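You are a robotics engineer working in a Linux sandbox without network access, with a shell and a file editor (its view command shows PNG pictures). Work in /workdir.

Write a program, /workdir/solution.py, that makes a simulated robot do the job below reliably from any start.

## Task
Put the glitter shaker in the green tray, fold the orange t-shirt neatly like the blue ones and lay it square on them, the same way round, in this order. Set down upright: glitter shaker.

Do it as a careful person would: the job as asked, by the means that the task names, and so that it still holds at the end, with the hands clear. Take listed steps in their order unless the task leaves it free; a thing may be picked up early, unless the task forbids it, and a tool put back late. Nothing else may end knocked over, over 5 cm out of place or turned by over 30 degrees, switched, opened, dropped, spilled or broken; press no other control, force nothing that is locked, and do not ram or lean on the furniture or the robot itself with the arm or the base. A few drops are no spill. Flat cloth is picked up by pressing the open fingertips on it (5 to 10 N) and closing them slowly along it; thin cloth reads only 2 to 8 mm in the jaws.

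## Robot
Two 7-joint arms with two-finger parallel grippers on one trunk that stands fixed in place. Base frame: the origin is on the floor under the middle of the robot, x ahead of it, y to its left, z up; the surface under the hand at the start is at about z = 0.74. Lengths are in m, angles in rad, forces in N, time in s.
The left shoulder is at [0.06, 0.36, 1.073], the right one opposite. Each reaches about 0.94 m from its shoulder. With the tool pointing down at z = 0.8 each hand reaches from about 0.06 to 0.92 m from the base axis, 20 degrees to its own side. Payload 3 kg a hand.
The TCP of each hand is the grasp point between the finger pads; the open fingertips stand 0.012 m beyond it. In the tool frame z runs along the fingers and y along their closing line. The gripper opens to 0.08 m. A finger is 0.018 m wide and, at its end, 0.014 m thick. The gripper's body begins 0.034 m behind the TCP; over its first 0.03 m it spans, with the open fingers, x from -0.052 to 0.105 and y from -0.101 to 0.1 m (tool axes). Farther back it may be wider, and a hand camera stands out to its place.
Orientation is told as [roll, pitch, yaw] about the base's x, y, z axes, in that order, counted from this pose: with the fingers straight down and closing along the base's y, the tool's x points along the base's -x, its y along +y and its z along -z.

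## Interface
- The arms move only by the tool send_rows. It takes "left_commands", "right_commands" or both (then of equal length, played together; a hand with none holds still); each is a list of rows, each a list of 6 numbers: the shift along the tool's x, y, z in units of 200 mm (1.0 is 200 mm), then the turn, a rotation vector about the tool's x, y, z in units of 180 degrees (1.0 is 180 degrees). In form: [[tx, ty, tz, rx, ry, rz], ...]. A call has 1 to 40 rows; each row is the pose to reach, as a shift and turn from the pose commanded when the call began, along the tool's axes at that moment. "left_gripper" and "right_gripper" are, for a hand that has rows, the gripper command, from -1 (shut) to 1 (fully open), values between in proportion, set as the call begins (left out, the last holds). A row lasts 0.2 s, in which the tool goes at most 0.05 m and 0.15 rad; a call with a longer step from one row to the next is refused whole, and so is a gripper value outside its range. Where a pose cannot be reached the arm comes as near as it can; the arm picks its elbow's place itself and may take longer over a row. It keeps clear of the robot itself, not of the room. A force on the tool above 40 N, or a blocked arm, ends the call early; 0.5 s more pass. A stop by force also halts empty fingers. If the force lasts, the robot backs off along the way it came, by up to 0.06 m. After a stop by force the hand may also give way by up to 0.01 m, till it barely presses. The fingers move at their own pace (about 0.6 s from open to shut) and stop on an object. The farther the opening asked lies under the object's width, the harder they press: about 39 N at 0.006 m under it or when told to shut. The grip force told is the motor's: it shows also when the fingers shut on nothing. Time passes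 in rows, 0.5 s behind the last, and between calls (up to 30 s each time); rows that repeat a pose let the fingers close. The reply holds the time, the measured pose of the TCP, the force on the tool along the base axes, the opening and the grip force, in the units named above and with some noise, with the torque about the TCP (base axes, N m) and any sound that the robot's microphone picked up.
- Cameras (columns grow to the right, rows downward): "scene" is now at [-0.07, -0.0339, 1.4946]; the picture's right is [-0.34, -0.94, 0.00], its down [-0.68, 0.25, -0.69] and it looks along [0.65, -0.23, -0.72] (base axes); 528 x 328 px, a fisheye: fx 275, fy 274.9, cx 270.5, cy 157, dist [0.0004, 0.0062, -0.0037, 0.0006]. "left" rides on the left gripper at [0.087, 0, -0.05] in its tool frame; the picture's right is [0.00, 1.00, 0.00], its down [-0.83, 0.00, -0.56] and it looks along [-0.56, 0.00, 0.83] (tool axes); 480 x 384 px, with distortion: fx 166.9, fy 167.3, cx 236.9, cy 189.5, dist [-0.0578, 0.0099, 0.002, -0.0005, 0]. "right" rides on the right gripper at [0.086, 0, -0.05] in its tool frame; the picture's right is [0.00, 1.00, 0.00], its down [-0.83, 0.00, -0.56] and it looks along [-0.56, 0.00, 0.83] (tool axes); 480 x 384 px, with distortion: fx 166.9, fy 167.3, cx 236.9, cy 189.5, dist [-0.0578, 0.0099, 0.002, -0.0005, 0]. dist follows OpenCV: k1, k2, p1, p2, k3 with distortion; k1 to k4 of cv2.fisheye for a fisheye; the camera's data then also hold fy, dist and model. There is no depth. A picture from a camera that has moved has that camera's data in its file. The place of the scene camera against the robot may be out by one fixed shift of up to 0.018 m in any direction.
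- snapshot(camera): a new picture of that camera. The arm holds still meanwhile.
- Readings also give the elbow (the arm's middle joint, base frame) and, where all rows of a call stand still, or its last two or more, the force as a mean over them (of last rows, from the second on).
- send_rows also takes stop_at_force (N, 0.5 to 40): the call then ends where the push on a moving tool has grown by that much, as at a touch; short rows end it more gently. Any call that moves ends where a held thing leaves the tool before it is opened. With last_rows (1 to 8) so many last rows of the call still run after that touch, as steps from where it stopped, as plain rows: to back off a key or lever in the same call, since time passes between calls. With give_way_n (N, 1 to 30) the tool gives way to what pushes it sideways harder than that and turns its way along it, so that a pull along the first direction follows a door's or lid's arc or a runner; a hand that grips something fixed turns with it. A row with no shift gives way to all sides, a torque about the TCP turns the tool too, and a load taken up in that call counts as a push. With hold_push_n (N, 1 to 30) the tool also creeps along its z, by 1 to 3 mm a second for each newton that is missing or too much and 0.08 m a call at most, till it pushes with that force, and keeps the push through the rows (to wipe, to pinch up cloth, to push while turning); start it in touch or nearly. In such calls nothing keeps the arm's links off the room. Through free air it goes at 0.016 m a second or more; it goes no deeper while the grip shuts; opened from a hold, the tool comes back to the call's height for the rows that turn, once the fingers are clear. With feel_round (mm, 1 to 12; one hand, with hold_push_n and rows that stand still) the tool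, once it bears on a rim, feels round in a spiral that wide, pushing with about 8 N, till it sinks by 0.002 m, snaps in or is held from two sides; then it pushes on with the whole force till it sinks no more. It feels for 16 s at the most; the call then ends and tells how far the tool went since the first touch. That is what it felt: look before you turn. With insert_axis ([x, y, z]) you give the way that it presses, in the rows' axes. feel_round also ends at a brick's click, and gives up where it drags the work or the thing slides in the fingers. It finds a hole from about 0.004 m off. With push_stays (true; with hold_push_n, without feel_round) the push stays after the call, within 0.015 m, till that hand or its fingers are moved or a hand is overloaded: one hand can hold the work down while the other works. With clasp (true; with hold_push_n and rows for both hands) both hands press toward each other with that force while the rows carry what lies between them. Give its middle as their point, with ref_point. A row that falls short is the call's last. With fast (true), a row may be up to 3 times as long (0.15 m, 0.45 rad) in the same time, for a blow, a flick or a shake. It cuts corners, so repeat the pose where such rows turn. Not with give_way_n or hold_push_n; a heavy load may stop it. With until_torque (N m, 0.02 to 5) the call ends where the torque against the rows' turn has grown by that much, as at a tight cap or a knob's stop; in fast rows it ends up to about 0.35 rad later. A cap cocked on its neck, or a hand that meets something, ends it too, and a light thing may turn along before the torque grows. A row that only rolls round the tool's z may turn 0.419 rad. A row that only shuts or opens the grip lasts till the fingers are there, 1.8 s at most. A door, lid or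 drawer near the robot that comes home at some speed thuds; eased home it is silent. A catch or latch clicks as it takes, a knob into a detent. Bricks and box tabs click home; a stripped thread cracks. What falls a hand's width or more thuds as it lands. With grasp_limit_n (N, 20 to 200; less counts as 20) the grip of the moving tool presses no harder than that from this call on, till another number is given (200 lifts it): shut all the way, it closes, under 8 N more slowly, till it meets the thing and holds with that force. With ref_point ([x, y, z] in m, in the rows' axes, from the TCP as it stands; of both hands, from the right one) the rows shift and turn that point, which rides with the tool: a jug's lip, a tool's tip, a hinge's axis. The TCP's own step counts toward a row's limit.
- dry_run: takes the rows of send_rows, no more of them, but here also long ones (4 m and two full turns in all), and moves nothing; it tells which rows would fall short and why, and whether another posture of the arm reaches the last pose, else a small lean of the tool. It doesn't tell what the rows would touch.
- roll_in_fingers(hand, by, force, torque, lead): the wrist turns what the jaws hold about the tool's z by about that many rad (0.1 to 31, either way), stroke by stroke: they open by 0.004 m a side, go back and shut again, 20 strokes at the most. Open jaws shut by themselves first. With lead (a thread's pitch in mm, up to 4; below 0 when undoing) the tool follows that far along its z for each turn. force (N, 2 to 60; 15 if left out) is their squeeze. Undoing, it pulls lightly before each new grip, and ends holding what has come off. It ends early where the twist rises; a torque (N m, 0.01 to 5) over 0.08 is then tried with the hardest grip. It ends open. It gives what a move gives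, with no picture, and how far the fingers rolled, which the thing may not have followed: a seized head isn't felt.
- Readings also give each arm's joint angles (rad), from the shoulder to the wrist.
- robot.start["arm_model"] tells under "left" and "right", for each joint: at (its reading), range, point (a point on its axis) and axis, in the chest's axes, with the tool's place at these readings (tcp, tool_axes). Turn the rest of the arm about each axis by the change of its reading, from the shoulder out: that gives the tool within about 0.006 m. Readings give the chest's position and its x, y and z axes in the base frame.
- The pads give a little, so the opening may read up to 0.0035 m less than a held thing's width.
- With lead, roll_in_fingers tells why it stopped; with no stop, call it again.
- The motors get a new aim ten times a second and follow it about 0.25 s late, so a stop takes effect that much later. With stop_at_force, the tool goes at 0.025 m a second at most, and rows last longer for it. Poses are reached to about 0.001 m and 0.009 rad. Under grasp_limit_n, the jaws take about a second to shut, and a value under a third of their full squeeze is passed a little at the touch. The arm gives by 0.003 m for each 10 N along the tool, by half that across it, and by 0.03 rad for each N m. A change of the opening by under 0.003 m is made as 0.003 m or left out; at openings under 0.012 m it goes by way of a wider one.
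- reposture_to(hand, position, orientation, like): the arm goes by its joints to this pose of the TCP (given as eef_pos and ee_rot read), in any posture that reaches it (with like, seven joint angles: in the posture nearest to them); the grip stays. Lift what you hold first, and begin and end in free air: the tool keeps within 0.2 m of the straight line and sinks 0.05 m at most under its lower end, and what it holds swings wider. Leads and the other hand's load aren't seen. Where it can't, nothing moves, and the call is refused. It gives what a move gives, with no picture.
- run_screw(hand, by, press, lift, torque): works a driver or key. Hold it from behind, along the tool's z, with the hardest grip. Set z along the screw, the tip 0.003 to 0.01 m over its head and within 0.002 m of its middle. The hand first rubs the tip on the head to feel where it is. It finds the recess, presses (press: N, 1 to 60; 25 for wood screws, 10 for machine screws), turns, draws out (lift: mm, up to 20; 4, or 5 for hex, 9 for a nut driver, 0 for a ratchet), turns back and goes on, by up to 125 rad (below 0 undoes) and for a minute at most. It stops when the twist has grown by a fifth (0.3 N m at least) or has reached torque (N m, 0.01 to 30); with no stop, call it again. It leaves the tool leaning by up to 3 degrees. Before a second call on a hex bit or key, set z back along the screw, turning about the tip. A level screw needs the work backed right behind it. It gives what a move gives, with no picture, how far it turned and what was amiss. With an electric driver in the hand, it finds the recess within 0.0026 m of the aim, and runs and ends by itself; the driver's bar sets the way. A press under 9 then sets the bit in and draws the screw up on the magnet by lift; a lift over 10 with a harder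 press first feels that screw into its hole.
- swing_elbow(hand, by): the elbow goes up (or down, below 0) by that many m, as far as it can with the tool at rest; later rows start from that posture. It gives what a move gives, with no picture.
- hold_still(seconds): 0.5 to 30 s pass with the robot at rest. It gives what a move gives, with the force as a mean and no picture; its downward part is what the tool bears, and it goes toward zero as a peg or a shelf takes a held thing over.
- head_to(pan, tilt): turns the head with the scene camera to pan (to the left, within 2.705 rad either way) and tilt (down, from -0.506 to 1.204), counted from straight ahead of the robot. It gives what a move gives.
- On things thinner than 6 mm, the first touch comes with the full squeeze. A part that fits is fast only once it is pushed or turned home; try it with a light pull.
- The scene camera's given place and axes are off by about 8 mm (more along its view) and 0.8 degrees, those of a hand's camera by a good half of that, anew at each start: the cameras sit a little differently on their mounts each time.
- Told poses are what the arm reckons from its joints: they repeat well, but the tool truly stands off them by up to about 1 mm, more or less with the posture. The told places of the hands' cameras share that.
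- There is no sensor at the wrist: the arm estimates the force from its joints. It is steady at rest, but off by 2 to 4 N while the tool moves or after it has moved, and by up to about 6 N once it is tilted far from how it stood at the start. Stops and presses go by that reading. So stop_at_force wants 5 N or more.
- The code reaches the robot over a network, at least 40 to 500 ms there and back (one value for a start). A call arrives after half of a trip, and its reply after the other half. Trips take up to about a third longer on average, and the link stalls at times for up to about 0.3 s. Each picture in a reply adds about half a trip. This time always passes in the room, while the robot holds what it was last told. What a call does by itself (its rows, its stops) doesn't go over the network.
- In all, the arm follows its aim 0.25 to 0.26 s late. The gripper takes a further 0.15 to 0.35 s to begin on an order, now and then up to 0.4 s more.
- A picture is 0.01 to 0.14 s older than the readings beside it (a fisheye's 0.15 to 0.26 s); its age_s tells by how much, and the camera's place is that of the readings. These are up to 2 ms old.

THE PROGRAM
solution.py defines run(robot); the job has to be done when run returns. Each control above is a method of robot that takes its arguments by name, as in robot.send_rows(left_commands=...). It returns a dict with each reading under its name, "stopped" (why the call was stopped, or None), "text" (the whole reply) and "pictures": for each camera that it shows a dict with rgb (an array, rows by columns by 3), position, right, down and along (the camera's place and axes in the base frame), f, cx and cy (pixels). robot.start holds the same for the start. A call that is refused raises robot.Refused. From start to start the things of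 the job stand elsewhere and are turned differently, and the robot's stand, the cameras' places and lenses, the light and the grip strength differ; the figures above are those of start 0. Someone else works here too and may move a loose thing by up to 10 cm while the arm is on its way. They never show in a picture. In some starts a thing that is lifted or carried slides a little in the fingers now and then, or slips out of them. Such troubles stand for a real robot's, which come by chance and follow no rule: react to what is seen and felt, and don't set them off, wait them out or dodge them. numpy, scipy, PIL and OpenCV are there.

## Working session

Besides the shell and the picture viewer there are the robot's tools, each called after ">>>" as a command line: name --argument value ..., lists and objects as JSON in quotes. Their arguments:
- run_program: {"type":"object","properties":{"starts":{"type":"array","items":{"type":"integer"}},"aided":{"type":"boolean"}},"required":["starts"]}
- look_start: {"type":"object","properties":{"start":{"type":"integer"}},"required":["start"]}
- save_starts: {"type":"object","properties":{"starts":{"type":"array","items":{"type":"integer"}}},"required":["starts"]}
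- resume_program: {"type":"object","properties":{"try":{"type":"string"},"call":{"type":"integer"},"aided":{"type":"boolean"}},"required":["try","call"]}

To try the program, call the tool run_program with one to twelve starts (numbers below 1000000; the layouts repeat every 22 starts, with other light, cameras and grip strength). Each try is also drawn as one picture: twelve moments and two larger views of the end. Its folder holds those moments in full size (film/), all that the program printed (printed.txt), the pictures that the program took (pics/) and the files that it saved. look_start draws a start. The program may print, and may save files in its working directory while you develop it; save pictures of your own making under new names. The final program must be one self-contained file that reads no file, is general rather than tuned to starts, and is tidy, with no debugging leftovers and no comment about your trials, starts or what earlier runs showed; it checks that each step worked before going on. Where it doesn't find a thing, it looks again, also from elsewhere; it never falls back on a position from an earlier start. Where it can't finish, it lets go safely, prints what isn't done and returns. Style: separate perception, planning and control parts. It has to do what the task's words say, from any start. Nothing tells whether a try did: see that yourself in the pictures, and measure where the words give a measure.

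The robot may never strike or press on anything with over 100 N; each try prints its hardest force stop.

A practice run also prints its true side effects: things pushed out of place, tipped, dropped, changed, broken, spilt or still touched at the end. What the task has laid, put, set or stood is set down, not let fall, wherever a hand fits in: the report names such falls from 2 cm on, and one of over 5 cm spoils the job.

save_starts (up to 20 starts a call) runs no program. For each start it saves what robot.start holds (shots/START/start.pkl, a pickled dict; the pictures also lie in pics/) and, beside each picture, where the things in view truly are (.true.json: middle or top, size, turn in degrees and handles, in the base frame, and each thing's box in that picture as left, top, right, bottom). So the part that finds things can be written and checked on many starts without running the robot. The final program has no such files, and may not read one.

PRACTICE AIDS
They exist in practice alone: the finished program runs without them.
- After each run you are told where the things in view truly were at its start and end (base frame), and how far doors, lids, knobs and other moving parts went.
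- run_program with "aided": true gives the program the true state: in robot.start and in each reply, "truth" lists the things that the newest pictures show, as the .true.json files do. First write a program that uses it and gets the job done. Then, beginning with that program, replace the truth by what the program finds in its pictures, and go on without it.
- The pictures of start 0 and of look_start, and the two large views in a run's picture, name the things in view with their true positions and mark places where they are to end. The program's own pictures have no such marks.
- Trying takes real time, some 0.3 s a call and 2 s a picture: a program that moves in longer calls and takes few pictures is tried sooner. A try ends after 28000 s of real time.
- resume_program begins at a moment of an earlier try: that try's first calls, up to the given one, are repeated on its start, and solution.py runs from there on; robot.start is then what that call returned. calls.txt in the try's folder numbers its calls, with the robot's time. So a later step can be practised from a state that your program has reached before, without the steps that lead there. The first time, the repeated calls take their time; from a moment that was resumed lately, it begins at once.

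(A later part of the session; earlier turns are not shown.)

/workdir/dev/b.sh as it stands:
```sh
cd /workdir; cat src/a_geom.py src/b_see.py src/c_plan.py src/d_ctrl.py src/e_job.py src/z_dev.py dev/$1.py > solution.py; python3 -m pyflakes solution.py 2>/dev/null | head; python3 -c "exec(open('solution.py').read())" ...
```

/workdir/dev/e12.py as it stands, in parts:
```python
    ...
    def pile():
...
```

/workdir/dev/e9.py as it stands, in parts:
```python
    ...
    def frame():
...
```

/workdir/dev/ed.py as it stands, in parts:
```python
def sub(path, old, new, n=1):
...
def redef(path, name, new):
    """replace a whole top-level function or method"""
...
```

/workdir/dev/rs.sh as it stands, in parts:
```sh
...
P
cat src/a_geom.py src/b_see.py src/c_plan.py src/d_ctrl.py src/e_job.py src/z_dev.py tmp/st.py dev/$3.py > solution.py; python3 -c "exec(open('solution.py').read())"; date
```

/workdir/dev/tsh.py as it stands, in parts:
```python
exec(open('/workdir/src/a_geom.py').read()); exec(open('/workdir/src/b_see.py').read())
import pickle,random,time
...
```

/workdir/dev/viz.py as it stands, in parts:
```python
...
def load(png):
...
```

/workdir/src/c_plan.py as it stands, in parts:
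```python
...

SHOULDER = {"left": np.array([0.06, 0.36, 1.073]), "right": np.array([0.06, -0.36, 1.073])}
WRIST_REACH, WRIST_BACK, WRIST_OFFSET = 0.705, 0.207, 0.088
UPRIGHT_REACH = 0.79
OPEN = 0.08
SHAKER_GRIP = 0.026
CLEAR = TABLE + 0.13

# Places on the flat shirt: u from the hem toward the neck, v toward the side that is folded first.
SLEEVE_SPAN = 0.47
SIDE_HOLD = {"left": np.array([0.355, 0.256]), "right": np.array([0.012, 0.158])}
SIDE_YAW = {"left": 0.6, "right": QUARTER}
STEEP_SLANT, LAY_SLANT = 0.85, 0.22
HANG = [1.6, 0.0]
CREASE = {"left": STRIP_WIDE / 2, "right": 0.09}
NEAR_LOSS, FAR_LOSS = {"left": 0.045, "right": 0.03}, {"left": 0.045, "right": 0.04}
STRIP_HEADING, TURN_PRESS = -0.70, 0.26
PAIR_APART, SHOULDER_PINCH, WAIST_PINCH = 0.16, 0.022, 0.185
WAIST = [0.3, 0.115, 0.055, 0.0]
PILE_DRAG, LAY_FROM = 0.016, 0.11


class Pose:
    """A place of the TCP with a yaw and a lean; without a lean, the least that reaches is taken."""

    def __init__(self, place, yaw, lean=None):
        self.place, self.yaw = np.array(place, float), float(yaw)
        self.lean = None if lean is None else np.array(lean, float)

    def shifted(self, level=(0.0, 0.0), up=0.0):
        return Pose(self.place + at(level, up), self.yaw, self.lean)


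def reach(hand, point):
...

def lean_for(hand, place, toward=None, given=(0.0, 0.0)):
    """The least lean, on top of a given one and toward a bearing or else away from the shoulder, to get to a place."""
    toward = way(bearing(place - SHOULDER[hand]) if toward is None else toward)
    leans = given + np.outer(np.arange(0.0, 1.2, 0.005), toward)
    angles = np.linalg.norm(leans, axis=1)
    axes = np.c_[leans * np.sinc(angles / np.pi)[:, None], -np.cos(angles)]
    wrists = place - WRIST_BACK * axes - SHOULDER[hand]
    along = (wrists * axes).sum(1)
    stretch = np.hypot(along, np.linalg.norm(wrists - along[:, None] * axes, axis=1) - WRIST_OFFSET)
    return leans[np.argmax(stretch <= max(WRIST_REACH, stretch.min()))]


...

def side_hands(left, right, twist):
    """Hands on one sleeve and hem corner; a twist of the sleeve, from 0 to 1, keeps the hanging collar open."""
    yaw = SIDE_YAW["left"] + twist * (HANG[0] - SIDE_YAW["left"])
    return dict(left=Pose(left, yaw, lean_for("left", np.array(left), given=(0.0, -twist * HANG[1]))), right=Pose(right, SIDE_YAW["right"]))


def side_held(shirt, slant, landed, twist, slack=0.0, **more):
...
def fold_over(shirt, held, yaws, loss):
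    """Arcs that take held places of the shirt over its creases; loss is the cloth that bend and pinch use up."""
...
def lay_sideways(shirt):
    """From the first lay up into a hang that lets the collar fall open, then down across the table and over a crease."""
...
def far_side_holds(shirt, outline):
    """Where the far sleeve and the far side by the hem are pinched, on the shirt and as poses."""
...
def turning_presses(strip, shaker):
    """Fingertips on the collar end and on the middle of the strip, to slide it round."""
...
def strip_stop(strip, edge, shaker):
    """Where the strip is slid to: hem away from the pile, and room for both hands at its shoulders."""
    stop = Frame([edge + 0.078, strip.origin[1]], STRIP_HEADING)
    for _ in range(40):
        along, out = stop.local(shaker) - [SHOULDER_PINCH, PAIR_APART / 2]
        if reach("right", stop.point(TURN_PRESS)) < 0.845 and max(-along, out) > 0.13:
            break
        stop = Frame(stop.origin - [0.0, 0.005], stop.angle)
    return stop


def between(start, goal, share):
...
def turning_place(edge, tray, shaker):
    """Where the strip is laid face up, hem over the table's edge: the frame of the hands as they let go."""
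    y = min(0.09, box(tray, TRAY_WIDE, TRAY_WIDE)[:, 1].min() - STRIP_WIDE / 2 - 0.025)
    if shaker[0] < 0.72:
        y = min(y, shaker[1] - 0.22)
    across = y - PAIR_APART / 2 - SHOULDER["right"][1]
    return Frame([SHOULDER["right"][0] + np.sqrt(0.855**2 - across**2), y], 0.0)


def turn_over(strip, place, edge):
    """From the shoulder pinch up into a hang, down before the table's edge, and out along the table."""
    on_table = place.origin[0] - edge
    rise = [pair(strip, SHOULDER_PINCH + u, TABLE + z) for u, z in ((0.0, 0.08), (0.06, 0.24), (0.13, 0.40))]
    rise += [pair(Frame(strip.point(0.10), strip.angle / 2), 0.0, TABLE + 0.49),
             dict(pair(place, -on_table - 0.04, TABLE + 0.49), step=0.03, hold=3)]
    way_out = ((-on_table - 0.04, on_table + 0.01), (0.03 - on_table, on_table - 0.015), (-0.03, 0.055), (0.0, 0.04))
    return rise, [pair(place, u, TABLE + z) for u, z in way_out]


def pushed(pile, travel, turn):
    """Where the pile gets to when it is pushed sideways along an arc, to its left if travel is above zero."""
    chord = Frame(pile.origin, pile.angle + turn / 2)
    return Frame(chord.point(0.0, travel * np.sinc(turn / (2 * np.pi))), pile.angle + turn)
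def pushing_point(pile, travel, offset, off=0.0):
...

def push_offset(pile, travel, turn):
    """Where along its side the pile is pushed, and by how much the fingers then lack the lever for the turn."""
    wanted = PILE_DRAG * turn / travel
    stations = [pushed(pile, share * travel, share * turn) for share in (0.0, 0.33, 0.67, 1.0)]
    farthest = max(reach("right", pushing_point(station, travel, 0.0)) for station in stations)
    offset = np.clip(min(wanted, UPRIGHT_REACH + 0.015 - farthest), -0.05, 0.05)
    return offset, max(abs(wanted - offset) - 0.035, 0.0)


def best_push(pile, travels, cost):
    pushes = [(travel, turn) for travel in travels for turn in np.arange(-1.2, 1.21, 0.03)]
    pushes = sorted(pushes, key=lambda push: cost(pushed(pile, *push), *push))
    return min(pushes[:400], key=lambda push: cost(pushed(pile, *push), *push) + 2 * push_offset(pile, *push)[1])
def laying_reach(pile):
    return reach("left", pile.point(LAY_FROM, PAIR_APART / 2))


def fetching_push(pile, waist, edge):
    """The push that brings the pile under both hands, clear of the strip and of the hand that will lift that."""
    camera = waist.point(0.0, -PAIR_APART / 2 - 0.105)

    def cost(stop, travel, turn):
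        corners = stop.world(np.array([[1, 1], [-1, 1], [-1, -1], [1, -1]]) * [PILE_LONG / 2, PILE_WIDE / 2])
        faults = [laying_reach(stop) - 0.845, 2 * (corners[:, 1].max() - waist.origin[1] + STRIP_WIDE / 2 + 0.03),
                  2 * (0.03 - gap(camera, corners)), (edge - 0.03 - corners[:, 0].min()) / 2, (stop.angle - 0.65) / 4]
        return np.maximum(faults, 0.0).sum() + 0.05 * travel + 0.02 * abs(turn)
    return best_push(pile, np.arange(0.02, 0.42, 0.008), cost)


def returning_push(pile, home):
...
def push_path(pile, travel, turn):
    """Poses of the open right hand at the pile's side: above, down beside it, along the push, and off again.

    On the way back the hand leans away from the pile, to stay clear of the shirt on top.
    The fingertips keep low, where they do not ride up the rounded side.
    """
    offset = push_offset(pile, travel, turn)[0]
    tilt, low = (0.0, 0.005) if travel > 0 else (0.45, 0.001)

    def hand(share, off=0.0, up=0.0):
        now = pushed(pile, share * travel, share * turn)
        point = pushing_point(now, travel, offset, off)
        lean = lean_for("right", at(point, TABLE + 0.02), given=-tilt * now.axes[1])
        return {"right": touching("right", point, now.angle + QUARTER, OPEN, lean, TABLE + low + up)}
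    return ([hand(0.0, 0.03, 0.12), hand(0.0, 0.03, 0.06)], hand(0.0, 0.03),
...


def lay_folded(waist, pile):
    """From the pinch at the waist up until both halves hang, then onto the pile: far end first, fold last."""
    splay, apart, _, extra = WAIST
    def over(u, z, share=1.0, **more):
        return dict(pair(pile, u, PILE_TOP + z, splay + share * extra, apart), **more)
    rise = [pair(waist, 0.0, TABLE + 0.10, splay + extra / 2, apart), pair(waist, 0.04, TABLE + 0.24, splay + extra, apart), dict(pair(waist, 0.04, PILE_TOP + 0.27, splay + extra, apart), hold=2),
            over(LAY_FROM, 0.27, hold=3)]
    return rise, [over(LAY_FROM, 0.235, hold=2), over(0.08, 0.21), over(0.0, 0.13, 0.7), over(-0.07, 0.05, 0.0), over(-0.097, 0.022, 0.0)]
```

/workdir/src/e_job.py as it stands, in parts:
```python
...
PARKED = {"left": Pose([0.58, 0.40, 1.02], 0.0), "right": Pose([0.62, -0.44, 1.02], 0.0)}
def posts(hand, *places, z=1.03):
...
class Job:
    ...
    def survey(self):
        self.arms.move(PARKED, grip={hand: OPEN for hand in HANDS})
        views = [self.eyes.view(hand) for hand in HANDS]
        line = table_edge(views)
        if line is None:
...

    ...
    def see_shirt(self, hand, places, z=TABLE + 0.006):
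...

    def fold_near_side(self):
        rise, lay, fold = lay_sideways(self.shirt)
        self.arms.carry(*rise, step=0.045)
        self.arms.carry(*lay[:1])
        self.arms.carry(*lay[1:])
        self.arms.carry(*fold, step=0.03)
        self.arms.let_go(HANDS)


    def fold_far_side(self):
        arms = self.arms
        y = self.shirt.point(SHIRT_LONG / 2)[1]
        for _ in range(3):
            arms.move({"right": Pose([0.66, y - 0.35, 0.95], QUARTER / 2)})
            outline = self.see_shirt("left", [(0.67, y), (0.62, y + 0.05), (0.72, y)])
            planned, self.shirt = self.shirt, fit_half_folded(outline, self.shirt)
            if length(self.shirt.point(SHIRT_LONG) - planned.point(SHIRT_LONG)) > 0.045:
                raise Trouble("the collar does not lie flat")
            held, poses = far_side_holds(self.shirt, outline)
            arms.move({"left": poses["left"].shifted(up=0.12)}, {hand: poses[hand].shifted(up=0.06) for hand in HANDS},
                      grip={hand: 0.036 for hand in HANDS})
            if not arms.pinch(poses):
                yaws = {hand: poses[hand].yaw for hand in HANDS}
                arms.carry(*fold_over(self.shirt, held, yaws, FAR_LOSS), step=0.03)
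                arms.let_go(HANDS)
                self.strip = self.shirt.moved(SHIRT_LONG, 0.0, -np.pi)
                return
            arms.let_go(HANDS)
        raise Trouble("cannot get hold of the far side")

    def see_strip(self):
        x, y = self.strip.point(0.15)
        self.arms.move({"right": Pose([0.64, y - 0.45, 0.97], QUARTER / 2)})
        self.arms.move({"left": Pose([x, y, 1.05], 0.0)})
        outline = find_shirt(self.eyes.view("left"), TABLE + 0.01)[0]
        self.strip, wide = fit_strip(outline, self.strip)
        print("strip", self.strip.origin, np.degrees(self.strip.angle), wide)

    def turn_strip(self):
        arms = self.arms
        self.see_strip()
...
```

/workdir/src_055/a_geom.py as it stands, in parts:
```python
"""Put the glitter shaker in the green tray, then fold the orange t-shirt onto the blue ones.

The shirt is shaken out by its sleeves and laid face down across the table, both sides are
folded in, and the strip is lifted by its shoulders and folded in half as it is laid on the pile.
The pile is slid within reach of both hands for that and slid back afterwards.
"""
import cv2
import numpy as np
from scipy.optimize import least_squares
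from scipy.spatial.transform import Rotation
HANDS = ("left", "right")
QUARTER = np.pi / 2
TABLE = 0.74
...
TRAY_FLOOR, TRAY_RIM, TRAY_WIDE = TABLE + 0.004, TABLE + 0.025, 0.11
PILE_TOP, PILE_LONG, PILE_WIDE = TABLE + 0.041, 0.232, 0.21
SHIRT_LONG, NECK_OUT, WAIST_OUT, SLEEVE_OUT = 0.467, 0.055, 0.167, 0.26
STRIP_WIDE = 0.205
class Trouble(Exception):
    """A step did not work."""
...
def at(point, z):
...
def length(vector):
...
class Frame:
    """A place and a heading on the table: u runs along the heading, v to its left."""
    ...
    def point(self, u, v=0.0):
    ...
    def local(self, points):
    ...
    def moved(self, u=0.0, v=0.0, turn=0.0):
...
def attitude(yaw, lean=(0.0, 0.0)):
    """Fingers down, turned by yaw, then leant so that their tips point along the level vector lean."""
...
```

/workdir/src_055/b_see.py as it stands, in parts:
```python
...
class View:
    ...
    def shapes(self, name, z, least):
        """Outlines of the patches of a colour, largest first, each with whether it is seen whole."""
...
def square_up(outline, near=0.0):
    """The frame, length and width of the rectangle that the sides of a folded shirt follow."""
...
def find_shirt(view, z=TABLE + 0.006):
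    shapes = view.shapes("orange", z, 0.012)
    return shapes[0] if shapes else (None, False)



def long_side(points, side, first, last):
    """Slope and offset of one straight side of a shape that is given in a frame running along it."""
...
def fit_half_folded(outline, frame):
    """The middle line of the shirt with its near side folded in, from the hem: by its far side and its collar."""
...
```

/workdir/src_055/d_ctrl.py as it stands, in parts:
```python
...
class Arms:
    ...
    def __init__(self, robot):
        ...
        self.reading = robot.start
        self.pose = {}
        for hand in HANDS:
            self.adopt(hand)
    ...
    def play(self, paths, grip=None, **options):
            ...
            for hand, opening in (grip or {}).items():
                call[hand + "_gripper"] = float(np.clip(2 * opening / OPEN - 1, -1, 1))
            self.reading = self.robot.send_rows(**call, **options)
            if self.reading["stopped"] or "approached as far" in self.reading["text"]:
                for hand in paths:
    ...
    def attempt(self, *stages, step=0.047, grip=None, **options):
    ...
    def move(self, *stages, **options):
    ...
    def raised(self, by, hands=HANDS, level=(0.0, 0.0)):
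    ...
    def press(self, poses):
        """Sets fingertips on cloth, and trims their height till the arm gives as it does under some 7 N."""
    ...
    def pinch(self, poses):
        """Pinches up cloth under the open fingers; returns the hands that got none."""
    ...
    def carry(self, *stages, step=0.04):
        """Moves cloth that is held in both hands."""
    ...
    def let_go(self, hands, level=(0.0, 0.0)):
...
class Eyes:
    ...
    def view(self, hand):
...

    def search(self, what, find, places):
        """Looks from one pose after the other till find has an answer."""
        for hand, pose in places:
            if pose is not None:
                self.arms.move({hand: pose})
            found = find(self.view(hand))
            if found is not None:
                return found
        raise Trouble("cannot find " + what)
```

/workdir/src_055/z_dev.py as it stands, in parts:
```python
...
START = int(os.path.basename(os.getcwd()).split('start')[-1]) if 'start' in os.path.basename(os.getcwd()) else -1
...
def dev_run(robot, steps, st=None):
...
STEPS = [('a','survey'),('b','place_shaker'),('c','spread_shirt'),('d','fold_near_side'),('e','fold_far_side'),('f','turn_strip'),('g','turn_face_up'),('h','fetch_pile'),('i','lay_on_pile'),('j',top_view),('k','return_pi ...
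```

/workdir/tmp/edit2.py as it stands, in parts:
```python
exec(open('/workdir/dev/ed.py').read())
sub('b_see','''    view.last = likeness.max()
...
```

View /workdir/tmp/b.png

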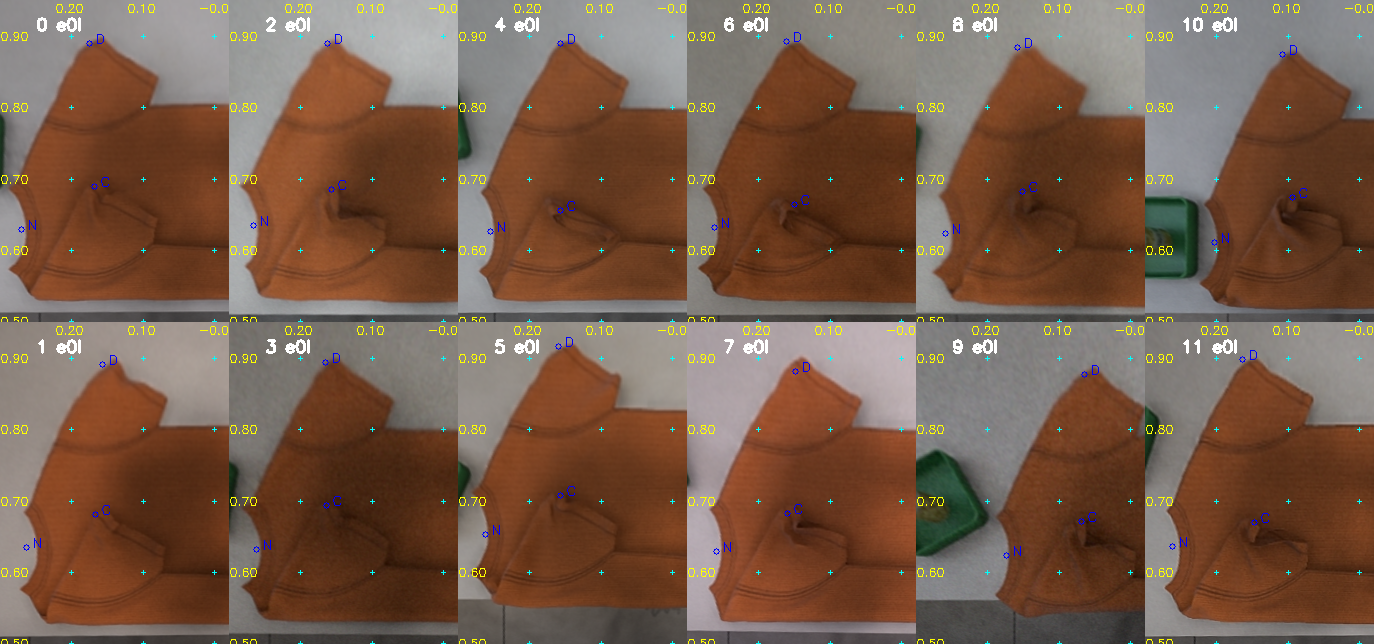

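```bash
cd /workdir; python3 - <<'P'
exec(open('/workdir/dev/ed.py').read())
import re
# ---- geometry
s=open('src/a_geom.py').read()
s=s[s.index('import cv2'):]
s='''"""Put the glitter shaker in the green tray, then fold the orange t-shirt onto the blue ones.

The shirt is shaken out by its sleeves and laid face down across the table, and both sides are
folded in. The strip is turned face up, lifted at its waist, and so folded in half as it is laid
on the pile. The pile is slid within reach of both hands for that and slid back afterwards.
"""
from contextlib import suppress

'''+s
open('src/a_geom.py','w').write(s)
sub('a_geom','PILE_TOP, PILE_LONG, PILE_WIDE = TABLE + 0.041, 0.232, 0.21','PILE_TOP, PILE_LONG, PILE_WIDE, COLLAR_OUT = TABLE + 0.041, 0.232, 0.21, 0.012')
# ---- perception
sub('b_see','''    return shapes[0] if shapes else (None, False)



''','''    return shapes[0] if shapes else (None, False)


''')
s=open('src/b_see.py').read().rstrip('\n')+'''


def find_bundle(view):
    """The outline of the folded shirt on top of the pile."""
    outline, whole = find_shirt(view, PILE_TOP + 0.011)
    return outline if whole else None


def misfit(bundle, pile):
    """How far the worst edge of the folded shirt lies off that of the pile."""
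    points = pile.local(bundle)
    half = np.array([PILE_LONG, PILE_WIDE]) / 2
    return np.abs(np.r_[points.max(0) - half - [COLLAR_OUT, 0.0], points.min(0) + half]).max()
'''
open('src/b_see.py','w').write(s)
# ---- planning
s=open('src/c_plan.py').read()
a=s.index('SHOULDER = {'); b=s.index('class Pose')
s=s[:a]+'''SHOULDER = {"left": np.array([0.06, 0.36, 1.073]), "right": np.array([0.06, -0.36, 1.073])}
WRIST_REACH, WRIST_BACK, WRIST_OFFSET = 0.705, 0.207, 0.088
UPRIGHT_REACH, FULL_REACH = 0.79, 0.925
OPEN = 0.08
SHAKER_GRIP = 0.026
CLEAR = TABLE + 0.13

# Places on the flat shirt: u from the hem toward the neck, v toward the side that is folded first.
SLEEVE_SPAN = 0.47
SIDE_HOLD = {"left": np.array([0.355, 0.256]), "right": np.array([0.012, 0.158])}
SIDE_YAW, HANG_YAW = {"left": 0.6, "right": QUARTER}, 1.6
STEEP_SLANT, LAY_SLANT = 0.85, 0.22
CREASE = {"left": STRIP_WIDE / 2, "right": 0.09}
NEAR_LOSS, FAR_LOSS = {"left": 0.045, "right": 0.03}, {"left": 0.04, "right": 0.035}

# Places on the strip: u from the collar toward the hem.
STRIP_HEADING, TURN_PRESS = -0.70, 0.26
SHOULDER_PINCH, WAIST_PINCH = 0.022, 0.185
SHOULDER_PAIR, WAIST_PAIR = (0.16, 0.2), (0.115, 0.3)

# Places on the pile: u from its middle toward its collar.
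LAY_FROM, PILE_DRAG = 0.175, 0.016
TOE = [0.0]


'''+s[b:]
open('src/c_plan.py','w').write(s)
redef('c_plan','side_hands','''
def side_hands(left, right, twist):
    """Hands on one sleeve and hem corner; a twist of the sleeve, from 0 to 1, keeps the hanging collar open."""
    yaw = SIDE_YAW["left"] + twist * (HANG_YAW - SIDE_YAW["left"])
    return dict(left=Pose(within_reach("left", left), yaw), right=Pose(within_reach("right", right), SIDE_YAW["right"]))
''')
sub('c_plan','def lean_for(','''def within_reach(hand, place):
    """The place, drawn back along x as far as the stretched arm needs."""
    _, y, z = place - SHOULDER[hand]
    return np.array([min(place[0], SHOULDER[hand][0] + np.sqrt(FULL_REACH**2 - y**2 - z**2)), *place[1:]])


def lean_for(''')
redef('c_plan','pair','''
def pair(frame, u, z, apart, splay):
    """Both hands side by side across a frame, cameras outward and wrists apart."""
    poses = {}
    for hand, side in zip(HANDS, (1, -1)):
        place = at(frame.point(u, side * apart / 2), z)
        lean = lean_for(hand, place, given=-side * splay * frame.axes[1])
        poses[hand] = Pose(place, frame.angle - side * QUARTER, lean)
    return poses
''')
sub('c_plan','[SHOULDER_PINCH, PAIR_APART / 2]','[SHOULDER_PINCH, SHOULDER_PAIR[0] / 2]')
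sub('c_plan','across = y - PAIR_APART / 2','across = y - SHOULDER_PAIR[0] / 2')
redef('c_plan','turn_over','''
def turn_over(strip, place, edge):
    """From the shoulder pinch up into a hang, down before the table's edge, and out along the table."""
    def hands(frame, u, z, **more):
        return dict(pair(frame, u, TABLE + z, *SHOULDER_PAIR), **more)

    on_table = place.origin[0] - edge
    rise = [hands(strip, SHOULDER_PINCH + u, z) for u, z in ((0.0, 0.08), (0.06, 0.24), (0.13, 0.40))]
    rise += [hands(Frame(strip.point(0.10), strip.angle / 2), 0.0, 0.49),
             hands(place, -on_table - 0.04, 0.49, step=0.03, hold=3)]
    way_out = ((-on_table - 0.04, on_table + 0.01), (0.03 - on_table, on_table - 0.015), (-0.03, 0.055), (0.0, 0.04))
    return rise, [hands(place, u, z) for u, z in way_out]
''')
redef('c_plan','push_offset','''
def push_offset(pile, travel, turn):
    """Where along its side the pile is pushed, and by how much the fingers then lack the lever for the turn.

    The place is kept near enough for both fingertips to stay level.
    """
    wanted = PILE_DRAG * turn / travel
    stations = [pushed(pile, share * travel, share * turn) for share in (0.0, 0.33, 0.67, 1.0)]
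    farthest = max(reach("right", pushing_point(station, travel, 0.0)) for station in stations)
    offset = np.clip(min(wanted, UPRIGHT_REACH - (0.0 if travel > 0 else 0.015) - farthest), -0.05, 0.05)
    return offset, max(abs(wanted - offset) - 0.038, 0.0)
''')
sub('c_plan','pile.point(LAY_FROM, PAIR_APART / 2)','pile.point(LAY_FROM, WAIST_PAIR[0] / 2)')
sub('c_plan','waist.point(0.0, -PAIR_APART / 2 - 0.105)','waist.point(0.0, -WAIST_PAIR[0] / 2 - 0.105)')
sub('c_plan','laying_reach(stop) - 0.845','laying_reach(stop) - 0.87')
sub('c_plan','(0.0, 0.005) if travel > 0 else (0.45, 0.001)','(0.0, 0.002) if travel > 0 else (0.45, 0.001)')
redef('c_plan','lay_folded','''
def lay_folded(waist, pile):
    """From the pinch at the waist up until both halves hang, then drawn onto the pile over its far edge."""
    def hands(frame, u, z, **more):
        st = dict(pair(frame, u, z, *WAIST_PAIR), **more)
        if z > PILE_TOP + 0.1: st['left'].yaw += TOE[0]; st['right'].yaw -= TOE[0]
        return st

    rise = [hands(waist, 0.0, TABLE + 0.10), hands(waist, 0.04, TABLE + 0.24),
            hands(waist, 0.04, PILE_TOP + 0.27, hold=2), hands(pile, LAY_FROM, PILE_TOP + 0.27, hold=3)]
    way_in = ((LAY_FROM, 0.22), (LAY_FROM - 0.015, 0.20), (0.08, 0.17), (0.0, 0.11), (-0.07, 0.05), (-0.1, 0.023))
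    return rise, [hands(pile, u, PILE_TOP + z) for u, z in way_in]


def smoothing_pats(pile):
    """Fingertips down on the fold, where it was pinched and at its corners, and up again."""
    return [dict(pair(pile, u, PILE_TOP + z, apart, WAIST_PAIR[1]), step=step)
            for u, apart in ((-0.078, WAIST_PAIR[0]), (-0.085, 0.16))
            for z, step in ((0.06, 0.03), (0.035, 0.02), (0.021, 0.007), (0.021, 0.007), (0.06, 0.02))]
''')
P
cat > tmp/q.py <<'P'
exec(open('/workdir/src/a_geom.py').read()+open('/workdir/src/b_see.py').read()+open('/workdir/src/c_plan.py').read())
import pickle,glob,time
np.set_printoptions(precision=3,suppress=True)
seen={}
for f in sorted(glob.glob('/workdir/runs/0*_start*/states.pkl')):
    s=int(f.split('start')[1].split('/')[0])%22
    try: S=pickle.load(open(f,'rb'))
    except Exception: continue
    for k in ('i','j','end'):
        if k in S and S[k]['job'].get('pile_home') is not None and S[k]['job'].get('waist') is not None: seen[s]=S[k]['job']
for s,st in sorted(seen.items()):
    waist=Frame(*st['waist'][1:]); edge=st['edge']; pile=Frame(*st['pile_home'][1:]); t=time.time()
    tr,tu=fetching_push(pile,waist,edge); stop=pushed(pile,tr,tu); o=push_offset(pile,tr,tu)
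    lean=max(abs(attitude(p['right'].yaw,p['right'].lean)[2,1]) for p in push_path(pile,tr,tu)[2])
    r=returning_push(stop,pile); o2=push_offset(stop,*r); back=pushed(stop,*r)
    lean2=max(abs(attitude(p['right'].yaw,p['right'].lean)[2,1]) for p in push_path(stop,*r)[2])
    print(s,pile.origin,round(np.degrees(pile.angle)),'->',stop.origin,round(np.degrees(stop.angle)),'reach %.3f'%laying_reach(stop),np.array(o),'%.2f'%lean,'| back',back.origin-pile.origin,round(np.degrees(back.angle-pile.angle)),np.array(o2),'%.2f'%lean2)
P
python3 tmp/q.py; cat dev/plans.py | head -30
```

```text
0 [ 0.717 -0.494] -2 -> [ 0.66  -0.252] 29 reach 0.870 [0.034 0.   ] 0.00 | back [ 0. -0.] 0 [0.034 0.   ] 0.00
1 [ 0.696 -0.366] 6 -> [ 0.659 -0.24 ] 27 reach 0.867 [0.044 0.   ] 0.00 | back [0. 0.] 0 [0.044 0.   ] 0.00
2 [ 0.714 -0.386] 7 -> [ 0.668 -0.246] 29 reach 0.870 [0.042 0.   ] 0.00 | back [-0.     0.001] 0 [0.042 0.   ] 0.00
3 [ 0.805 -0.464] -4 -> [ 0.726 -0.198] 37 reach 0.872 [0.02 0.  ] 0.03 | back [-0.001  0.002] 0 [0.022 0.   ] 0.03
4 [ 0.768 -0.451] 29 -> [ 0.657 -0.252] 29 reach 0.865 [0. 0.] 0.02 | back [-0.     0.001] 0 [-0.  0.] 0.00
5 [ 0.823 -0.435] 2 -> [ 0.744 -0.208] 36 reach 0.895 [-0.001  0.002] 0.03 | back [-0.001  0.002] 0 [0.015 0.   ] 0.00
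6 [ 0.722 -0.44 ] -17 -> [ 0.69  -0.245] 36 reach 0.868 [0.05 0.  ] 0.00 | back [-0.     0.002] 0 [0.05 0.  ] 0.00
7 [ 0.716 -0.449] -2 -> [ 0.667 -0.245] 29 reach 0.870 [0.041 0.   ] 0.00 | back [0. 0.] 0 [0.041 0.   ] 0.00
8 [ 0.679 -0.483] 11 -> [ 0.62  -0.239] 16 reach 0.867 [0.006 0.   ] 0.00 | back [0. 0.] 0 [0.006 0.   ] 0.00
9 [ 0.767 -0.551] 27 -> [ 0.631 -0.283] 27 reach 0.869 [-0.025  0.   ] 0.05 | back [ 0.001 -0.002] 0 [-0.  0.] 0.00
10 [ 0.799 -0.515] 2 -> [ 0.704 -0.252] 38 reach 0.876 [-0.001  0.   ] 0.03 | back [-0.001  0.002] 0 [0.036 0.   ] 0.00
11 [ 0.675 -0.477] 8 -> [ 0.623 -0.239] 16 reach 0.869 [0.01 0.  ] 0.00 | back [-0.     0.002] 0 [0.01 0.  ] 0.00
15 [ 0.751 -0.495] 19 -> [ 0.651 -0.229] 22 reach 0.870 [0.003 0.   ] 0.00 | back [-0.001  0.002] 0 [0.003 0.   ] 0.00
16 [ 0.777 -0.394] -15 -> [ 0.741 -0.208] 37 reach 0.891 [0.036 0.   ] 0.01 | back [ 0.012 -0.   ] 7 [0.025 0.   ] 0.08
19 [ 0.736 -0.483] -24 -> [ 0.707 -0.221] 36 reach 0.869 [0.05 0.  ] 0.00 | back [ 0.    -0.001] 0 [0.05 0.  ] 0.11
21 [ 0.785 -0.479] -2 -> [ 0.711 -0.252] 38 reach 0.882 [0.031 0.   ] 0.02 | back [-0.001  0.002] 0 [0.046 0.   ] 0.00
import time
exec(''.join(open('/workdir/src/%s.py'%n).read() for n in ('a_geom','b_see','c_plan')))
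L=[(1,.509,(.697,-.363,8),(.696,.459)),(2,.559,(.715,-.383,8),(.816,.404)),(3,.559,(.81,-.46,-3),(.706,.353)),(4,.559,(.77,-.452,29),(.773,.347)),(5,.559,(.832,-.44,4),(.716,.352)),(8,.559,(.677,-.481,12),(.737,.363)),(9,.559,(.768,-.55,27),(.691,.269)),(10,.509,(.80,-.514,2),(.616,.283)),(13,.559,(.748,-.5,-12),(.758,.342)),(17,.559,(.757,-.425,-14),(.652,.351)),(18,.559,(.684,-.468,-6),(.743,.315)),(19,.559,(.737,-.477,-23),(.773,.348)),(21,.559,(.786,-.478,-1),(.818,.237))]
for s,e,p,t in L:
    t0=time.time(); W=turning_place(e,Frame(t,0.2),np.array(t)).moved(-WAIST_PINCH); P=Frame(p,np.radians(p[2])); tr,tu=fetching_push(P,W,e); G=pushed(P,tr,tu); b=returning_push(G,P); H=pushed(G,*b)
    print(s,'waist',W.origin.round(3),'push %.3f %.2f'%(tr,tu),np.round(push_offset(P,tr,tu),3),G.origin.round(3),round(np.degrees(G.angle)),'reach %.3f'%laying_reach(G),'back',np.round(b,2),np.round(push_offset(G,*b),3),(H.origin-P.origin).round(3),'%.1fs'%(time.time()-t0))
```

```bash
cd /workdir; python3 - <<'P'
exec(open('/workdir/dev/ed.py').read())
sub('d_ctrl','''        self.pose = {}
        for hand in HANDS:''','''        self.pose, self.shut = {}, dict.fromkeys(HANDS, False)
        for hand in HANDS:''')
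sub('d_ctrl','''                call[hand + "_gripper"] = float(np.clip(2 * opening / OPEN - 1, -1, 1))
''','''                call[hand + "_gripper"] = float(np.clip(2 * opening / OPEN - 1, -1, 1))
                self.shut[hand] = opening == 0.0
''')
redef('d_ctrl','search','''
    def search(self, what, find, places):
        """Looks from one pose after the other till find has an answer."""
        for hand, pose in places:
            if pose is not None:
                self.arms.move({hand: pose})
            with suppress(Trouble):
                found = find(self.view(hand))
                if found is not None:
                    return found
        raise Trouble("cannot make out " + what)
''')
s=open('src/e_job.py').read()
a=s.index('    def fold_near_side')
s=s[:a]+'''    def fold_near_side(self):
        rise, lay, fold = lay_sideways(self.shirt)
        self.arms.carry(*rise, step=0.045)
        self.arms.carry(*lay[:1])
        self.arms.carry(*lay[1:])
        self.arms.carry(*fold, step=0.03)
        self.arms.let_go(HANDS)

    def see_half_folded(self):
        y = self.shirt.point(SHIRT_LONG / 2)[1]
        self.arms.move({"right": Pose([0.66, y - 0.35, 0.95], QUARTER / 2)})
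        outline = self.see_shirt("left", [(0.67, y), (0.62, y + 0.05), (0.72, y)])
        planned, self.shirt = self.shirt, fit_half_folded(outline, self.shirt)
        if length(self.shirt.point(SHIRT_LONG) - planned.point(SHIRT_LONG)) > 0.045:
            raise Trouble("the collar does not lie flat")
        return outline

    def fold_far_side(self):
        arms = self.arms
        for _ in range(3):
            outline = self.see_half_folded()
            held, poses = far_side_holds(self.shirt, outline)
            arms.move({"left": poses["left"].shifted(up=0.12)}, {hand: poses[hand].shifted(up=0.06) for hand in HANDS},
                      grip=dict.fromkeys(HANDS, 0.036))
            if not arms.pinch(poses):
                yaws = {hand: poses[hand].yaw for hand in HANDS}
                arms.carry(*fold_over(self.shirt, held, yaws, FAR_LOSS), step=0.03)
                arms.let_go(HANDS)
                self.strip = self.shirt.moved(SHIRT_LONG, 0.0, -np.pi)
                return self.see_strip()
            arms.let_go(HANDS)
        raise Trouble("cannot get hold of the far side")

    def see_folded_sides(self, fit, frame, x, y):
        """Looks at the strip from over a place, and fits its frame; it has to be about as wide as the pile."""
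        def find(view):
            outline = find_shirt(view, TABLE + 0.009)[0]
            found, wide = (None, 0.0) if outline is None else fit(outline, frame)
            print("strip", found.origin, np.degrees(found.angle), wide)
            return found if abs(wide - STRIP_WIDE) < 0.055 else None
        return self.eyes.search("a shirt with both sides folded in", find,
                                posts("left", (x, y), (x - 0.05, y + 0.05), (x + 0.05, y), z=1.04))

    def see_strip(self):
        x, y = self.strip.point(0.15)
        self.arms.move({"right": Pose([0.64, y - 0.45, 0.97], QUARTER / 2)})
        self.strip = self.see_folded_sides(fit_strip, self.strip, x, y)

    def see_waist(self):
        x, y = self.waist.origin
        self.arms.move({"right": Pose([0.66, y - 0.36, 1.0], QUARTER / 2)})
        self.waist = self.see_folded_sides(fit_waist, self.waist, x + 0.06, y)

    def turn_strip(self):
        """Slides the strip round under pressed fingertips, till both hands can take its shoulders."""
        arms = self.arms
        stop = strip_stop(self.strip, self.edge, self.shaker)
        for _ in range(2):
            path = [turning_presses(between(self.strip, stop, share), self.shaker) for share in np.linspace(0, 1, 11)]
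            arms.move({"left": path[0]["left"].shifted(up=0.12)},
                      {hand: path[0][hand].shifted(up=0.06) for hand in HANDS}, grip={"left": 0.05, "right": 0.06})
            arms.press(path[0])
            trim = {hand: arms.pose[hand].place[2] - path[0][hand].place[2] for hand in HANDS}
            arms.move(*[{hand: poses[hand].shifted(up=trim[hand]) for hand in HANDS} for poses in path[1:]], step=0.03)
            arms.move(arms.raised(0.08))
            self.strip = stop
            self.see_strip()
            if length(self.strip.origin - stop.origin) < 0.04 and abs(self.strip.angle - stop.angle) < 0.25:
                return
        raise Trouble("the shirt does not slide round")

    def pinch_strip(self, what, where, u, spacing, look):
        """Pinches all layers of the strip with both hands; where gives its frame as last seen."""
        for _ in range(3):
            poses = pair(where(), u, TABLE + 0.015, *spacing)
            self.arms.move({"left": poses["left"].shifted(up=0.13)},
                           {hand: poses[hand].shifted(up=0.09) for hand in HANDS}, grip=dict.fromkeys(HANDS, 0.055))
            if not self.arms.pinch(poses):
                return
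            self.arms.let_go(HANDS)
            look()
        raise Trouble("cannot get hold of " + what)

    def turn_face_up(self):
        self.pinch_strip("the shoulders", lambda: self.strip, SHOULDER_PINCH, SHOULDER_PAIR, self.see_strip)
        place = turning_place(self.edge, self.tray, self.shaker)
        rise, lay = turn_over(self.strip, place, self.edge)
        self.arms.carry(*rise)
        self.arms.carry(*lay, step=0.03)
        self.arms.let_go(HANDS, (0.01, 0.0))
        self.waist = place.moved(-WAIST_PINCH)
        self.see_waist()

    def see_over_pile(self, what, find, near):
        x, y = near
        return self.eyes.search(what, find, posts("right", (x - 0.05, y), (x - 0.14, y + 0.08), (x, y - 0.08)))

    def push_pile(self, travel, turn):
        """Slides the pile along an arc with the side of the open fingers, and ends early if it resists."""
        arms = self.arms
        above, beside, along = push_path(self.pile, travel, turn)
        arms.move(*above, grip={"right": OPEN})
        if not arms.attempt(beside, step=0.01, stop_at_force=8):
            if not arms.attempt(*along, step=0.015, stop_at_force=18):
                self.pile = pushed(self.pile, travel, turn)
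        back = -np.sign(travel) * 0.025 * self.pile.axes[1]
        arms.move(arms.raised(0.003, ["right"], back), arms.raised(0.12, ["right"], back))

    def fetch_pile(self):
        self.arms.move({"left": PARKED["left"]})
        self.pile = self.pile_home = self.see_over_pile("the pile", find_pile, PARKED["right"].place[:2] + [0.11, 0.0])
        for _ in range(4):
            self.push_pile(*fetching_push(self.pile, self.waist, self.edge))
            self.pile = self.see_over_pile("the pile", find_pile, self.pile.origin)
            print("pile", self.pile.origin, round(np.degrees(self.pile.angle)), laying_reach(self.pile))
            if laying_reach(self.pile) < FULL_REACH - 0.015:
                return
        raise Trouble("cannot bring the pile within reach")

    def lay_on_pile(self):
        arms = self.arms
        self.pinch_strip("the waist", lambda: self.waist, 0.0, WAIST_PAIR, self.see_waist)
        rise, lay = lay_folded(self.waist, self.pile)
        arms.carry(*rise)
        arms.carry(*lay, step=0.025)
        arms.let_go(HANDS, -0.015 * self.pile.axes[0])
        arms.move(*smoothing_pats(self.pile), grip=dict.fromkeys(HANDS, 0.012))
        arms.move(arms.raised(0.08), {"left": PARKED["left"]}, grip=dict.fromkeys(HANDS, OPEN))
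        print("note misfit", misfit(self.see_over_pile("the folded shirt", find_bundle, self.pile.origin), self.pile))

    def see_laden_pile(self):
        """Finds the pile by the folded shirt that covers it."""
        outline = self.see_over_pile("the folded shirt", find_bundle, self.pile.origin)
        self.pile = square_up(outline, self.pile.angle)[0]

    def return_pile(self):
        for _ in range(3):
            self.push_pile(*returning_push(self.pile, self.pile_home))
            self.see_laden_pile()
            print("pile back", self.pile.origin - self.pile_home.origin, np.degrees(self.pile.angle - self.pile_home.angle))
            if length(self.pile.origin - self.pile_home.origin) < 0.03 and abs(self.pile.angle - self.pile_home.angle) < 0.35:
                return
        raise Trouble("the pile is not back in its place")
'''
open('src/e_job.py','w').write(s)
sub('e_job','grip={hand: OPEN for hand in HANDS}','grip=dict.fromkeys(HANDS, OPEN)')
P
cat > dev/t1.py <<'P'
def run(robot):
    TOE[0] = [0.0, 0.1][START % 2]
    dev_run(robot, STEPS)
P
bash dev/b.sh t1
```

```text
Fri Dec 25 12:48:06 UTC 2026
```

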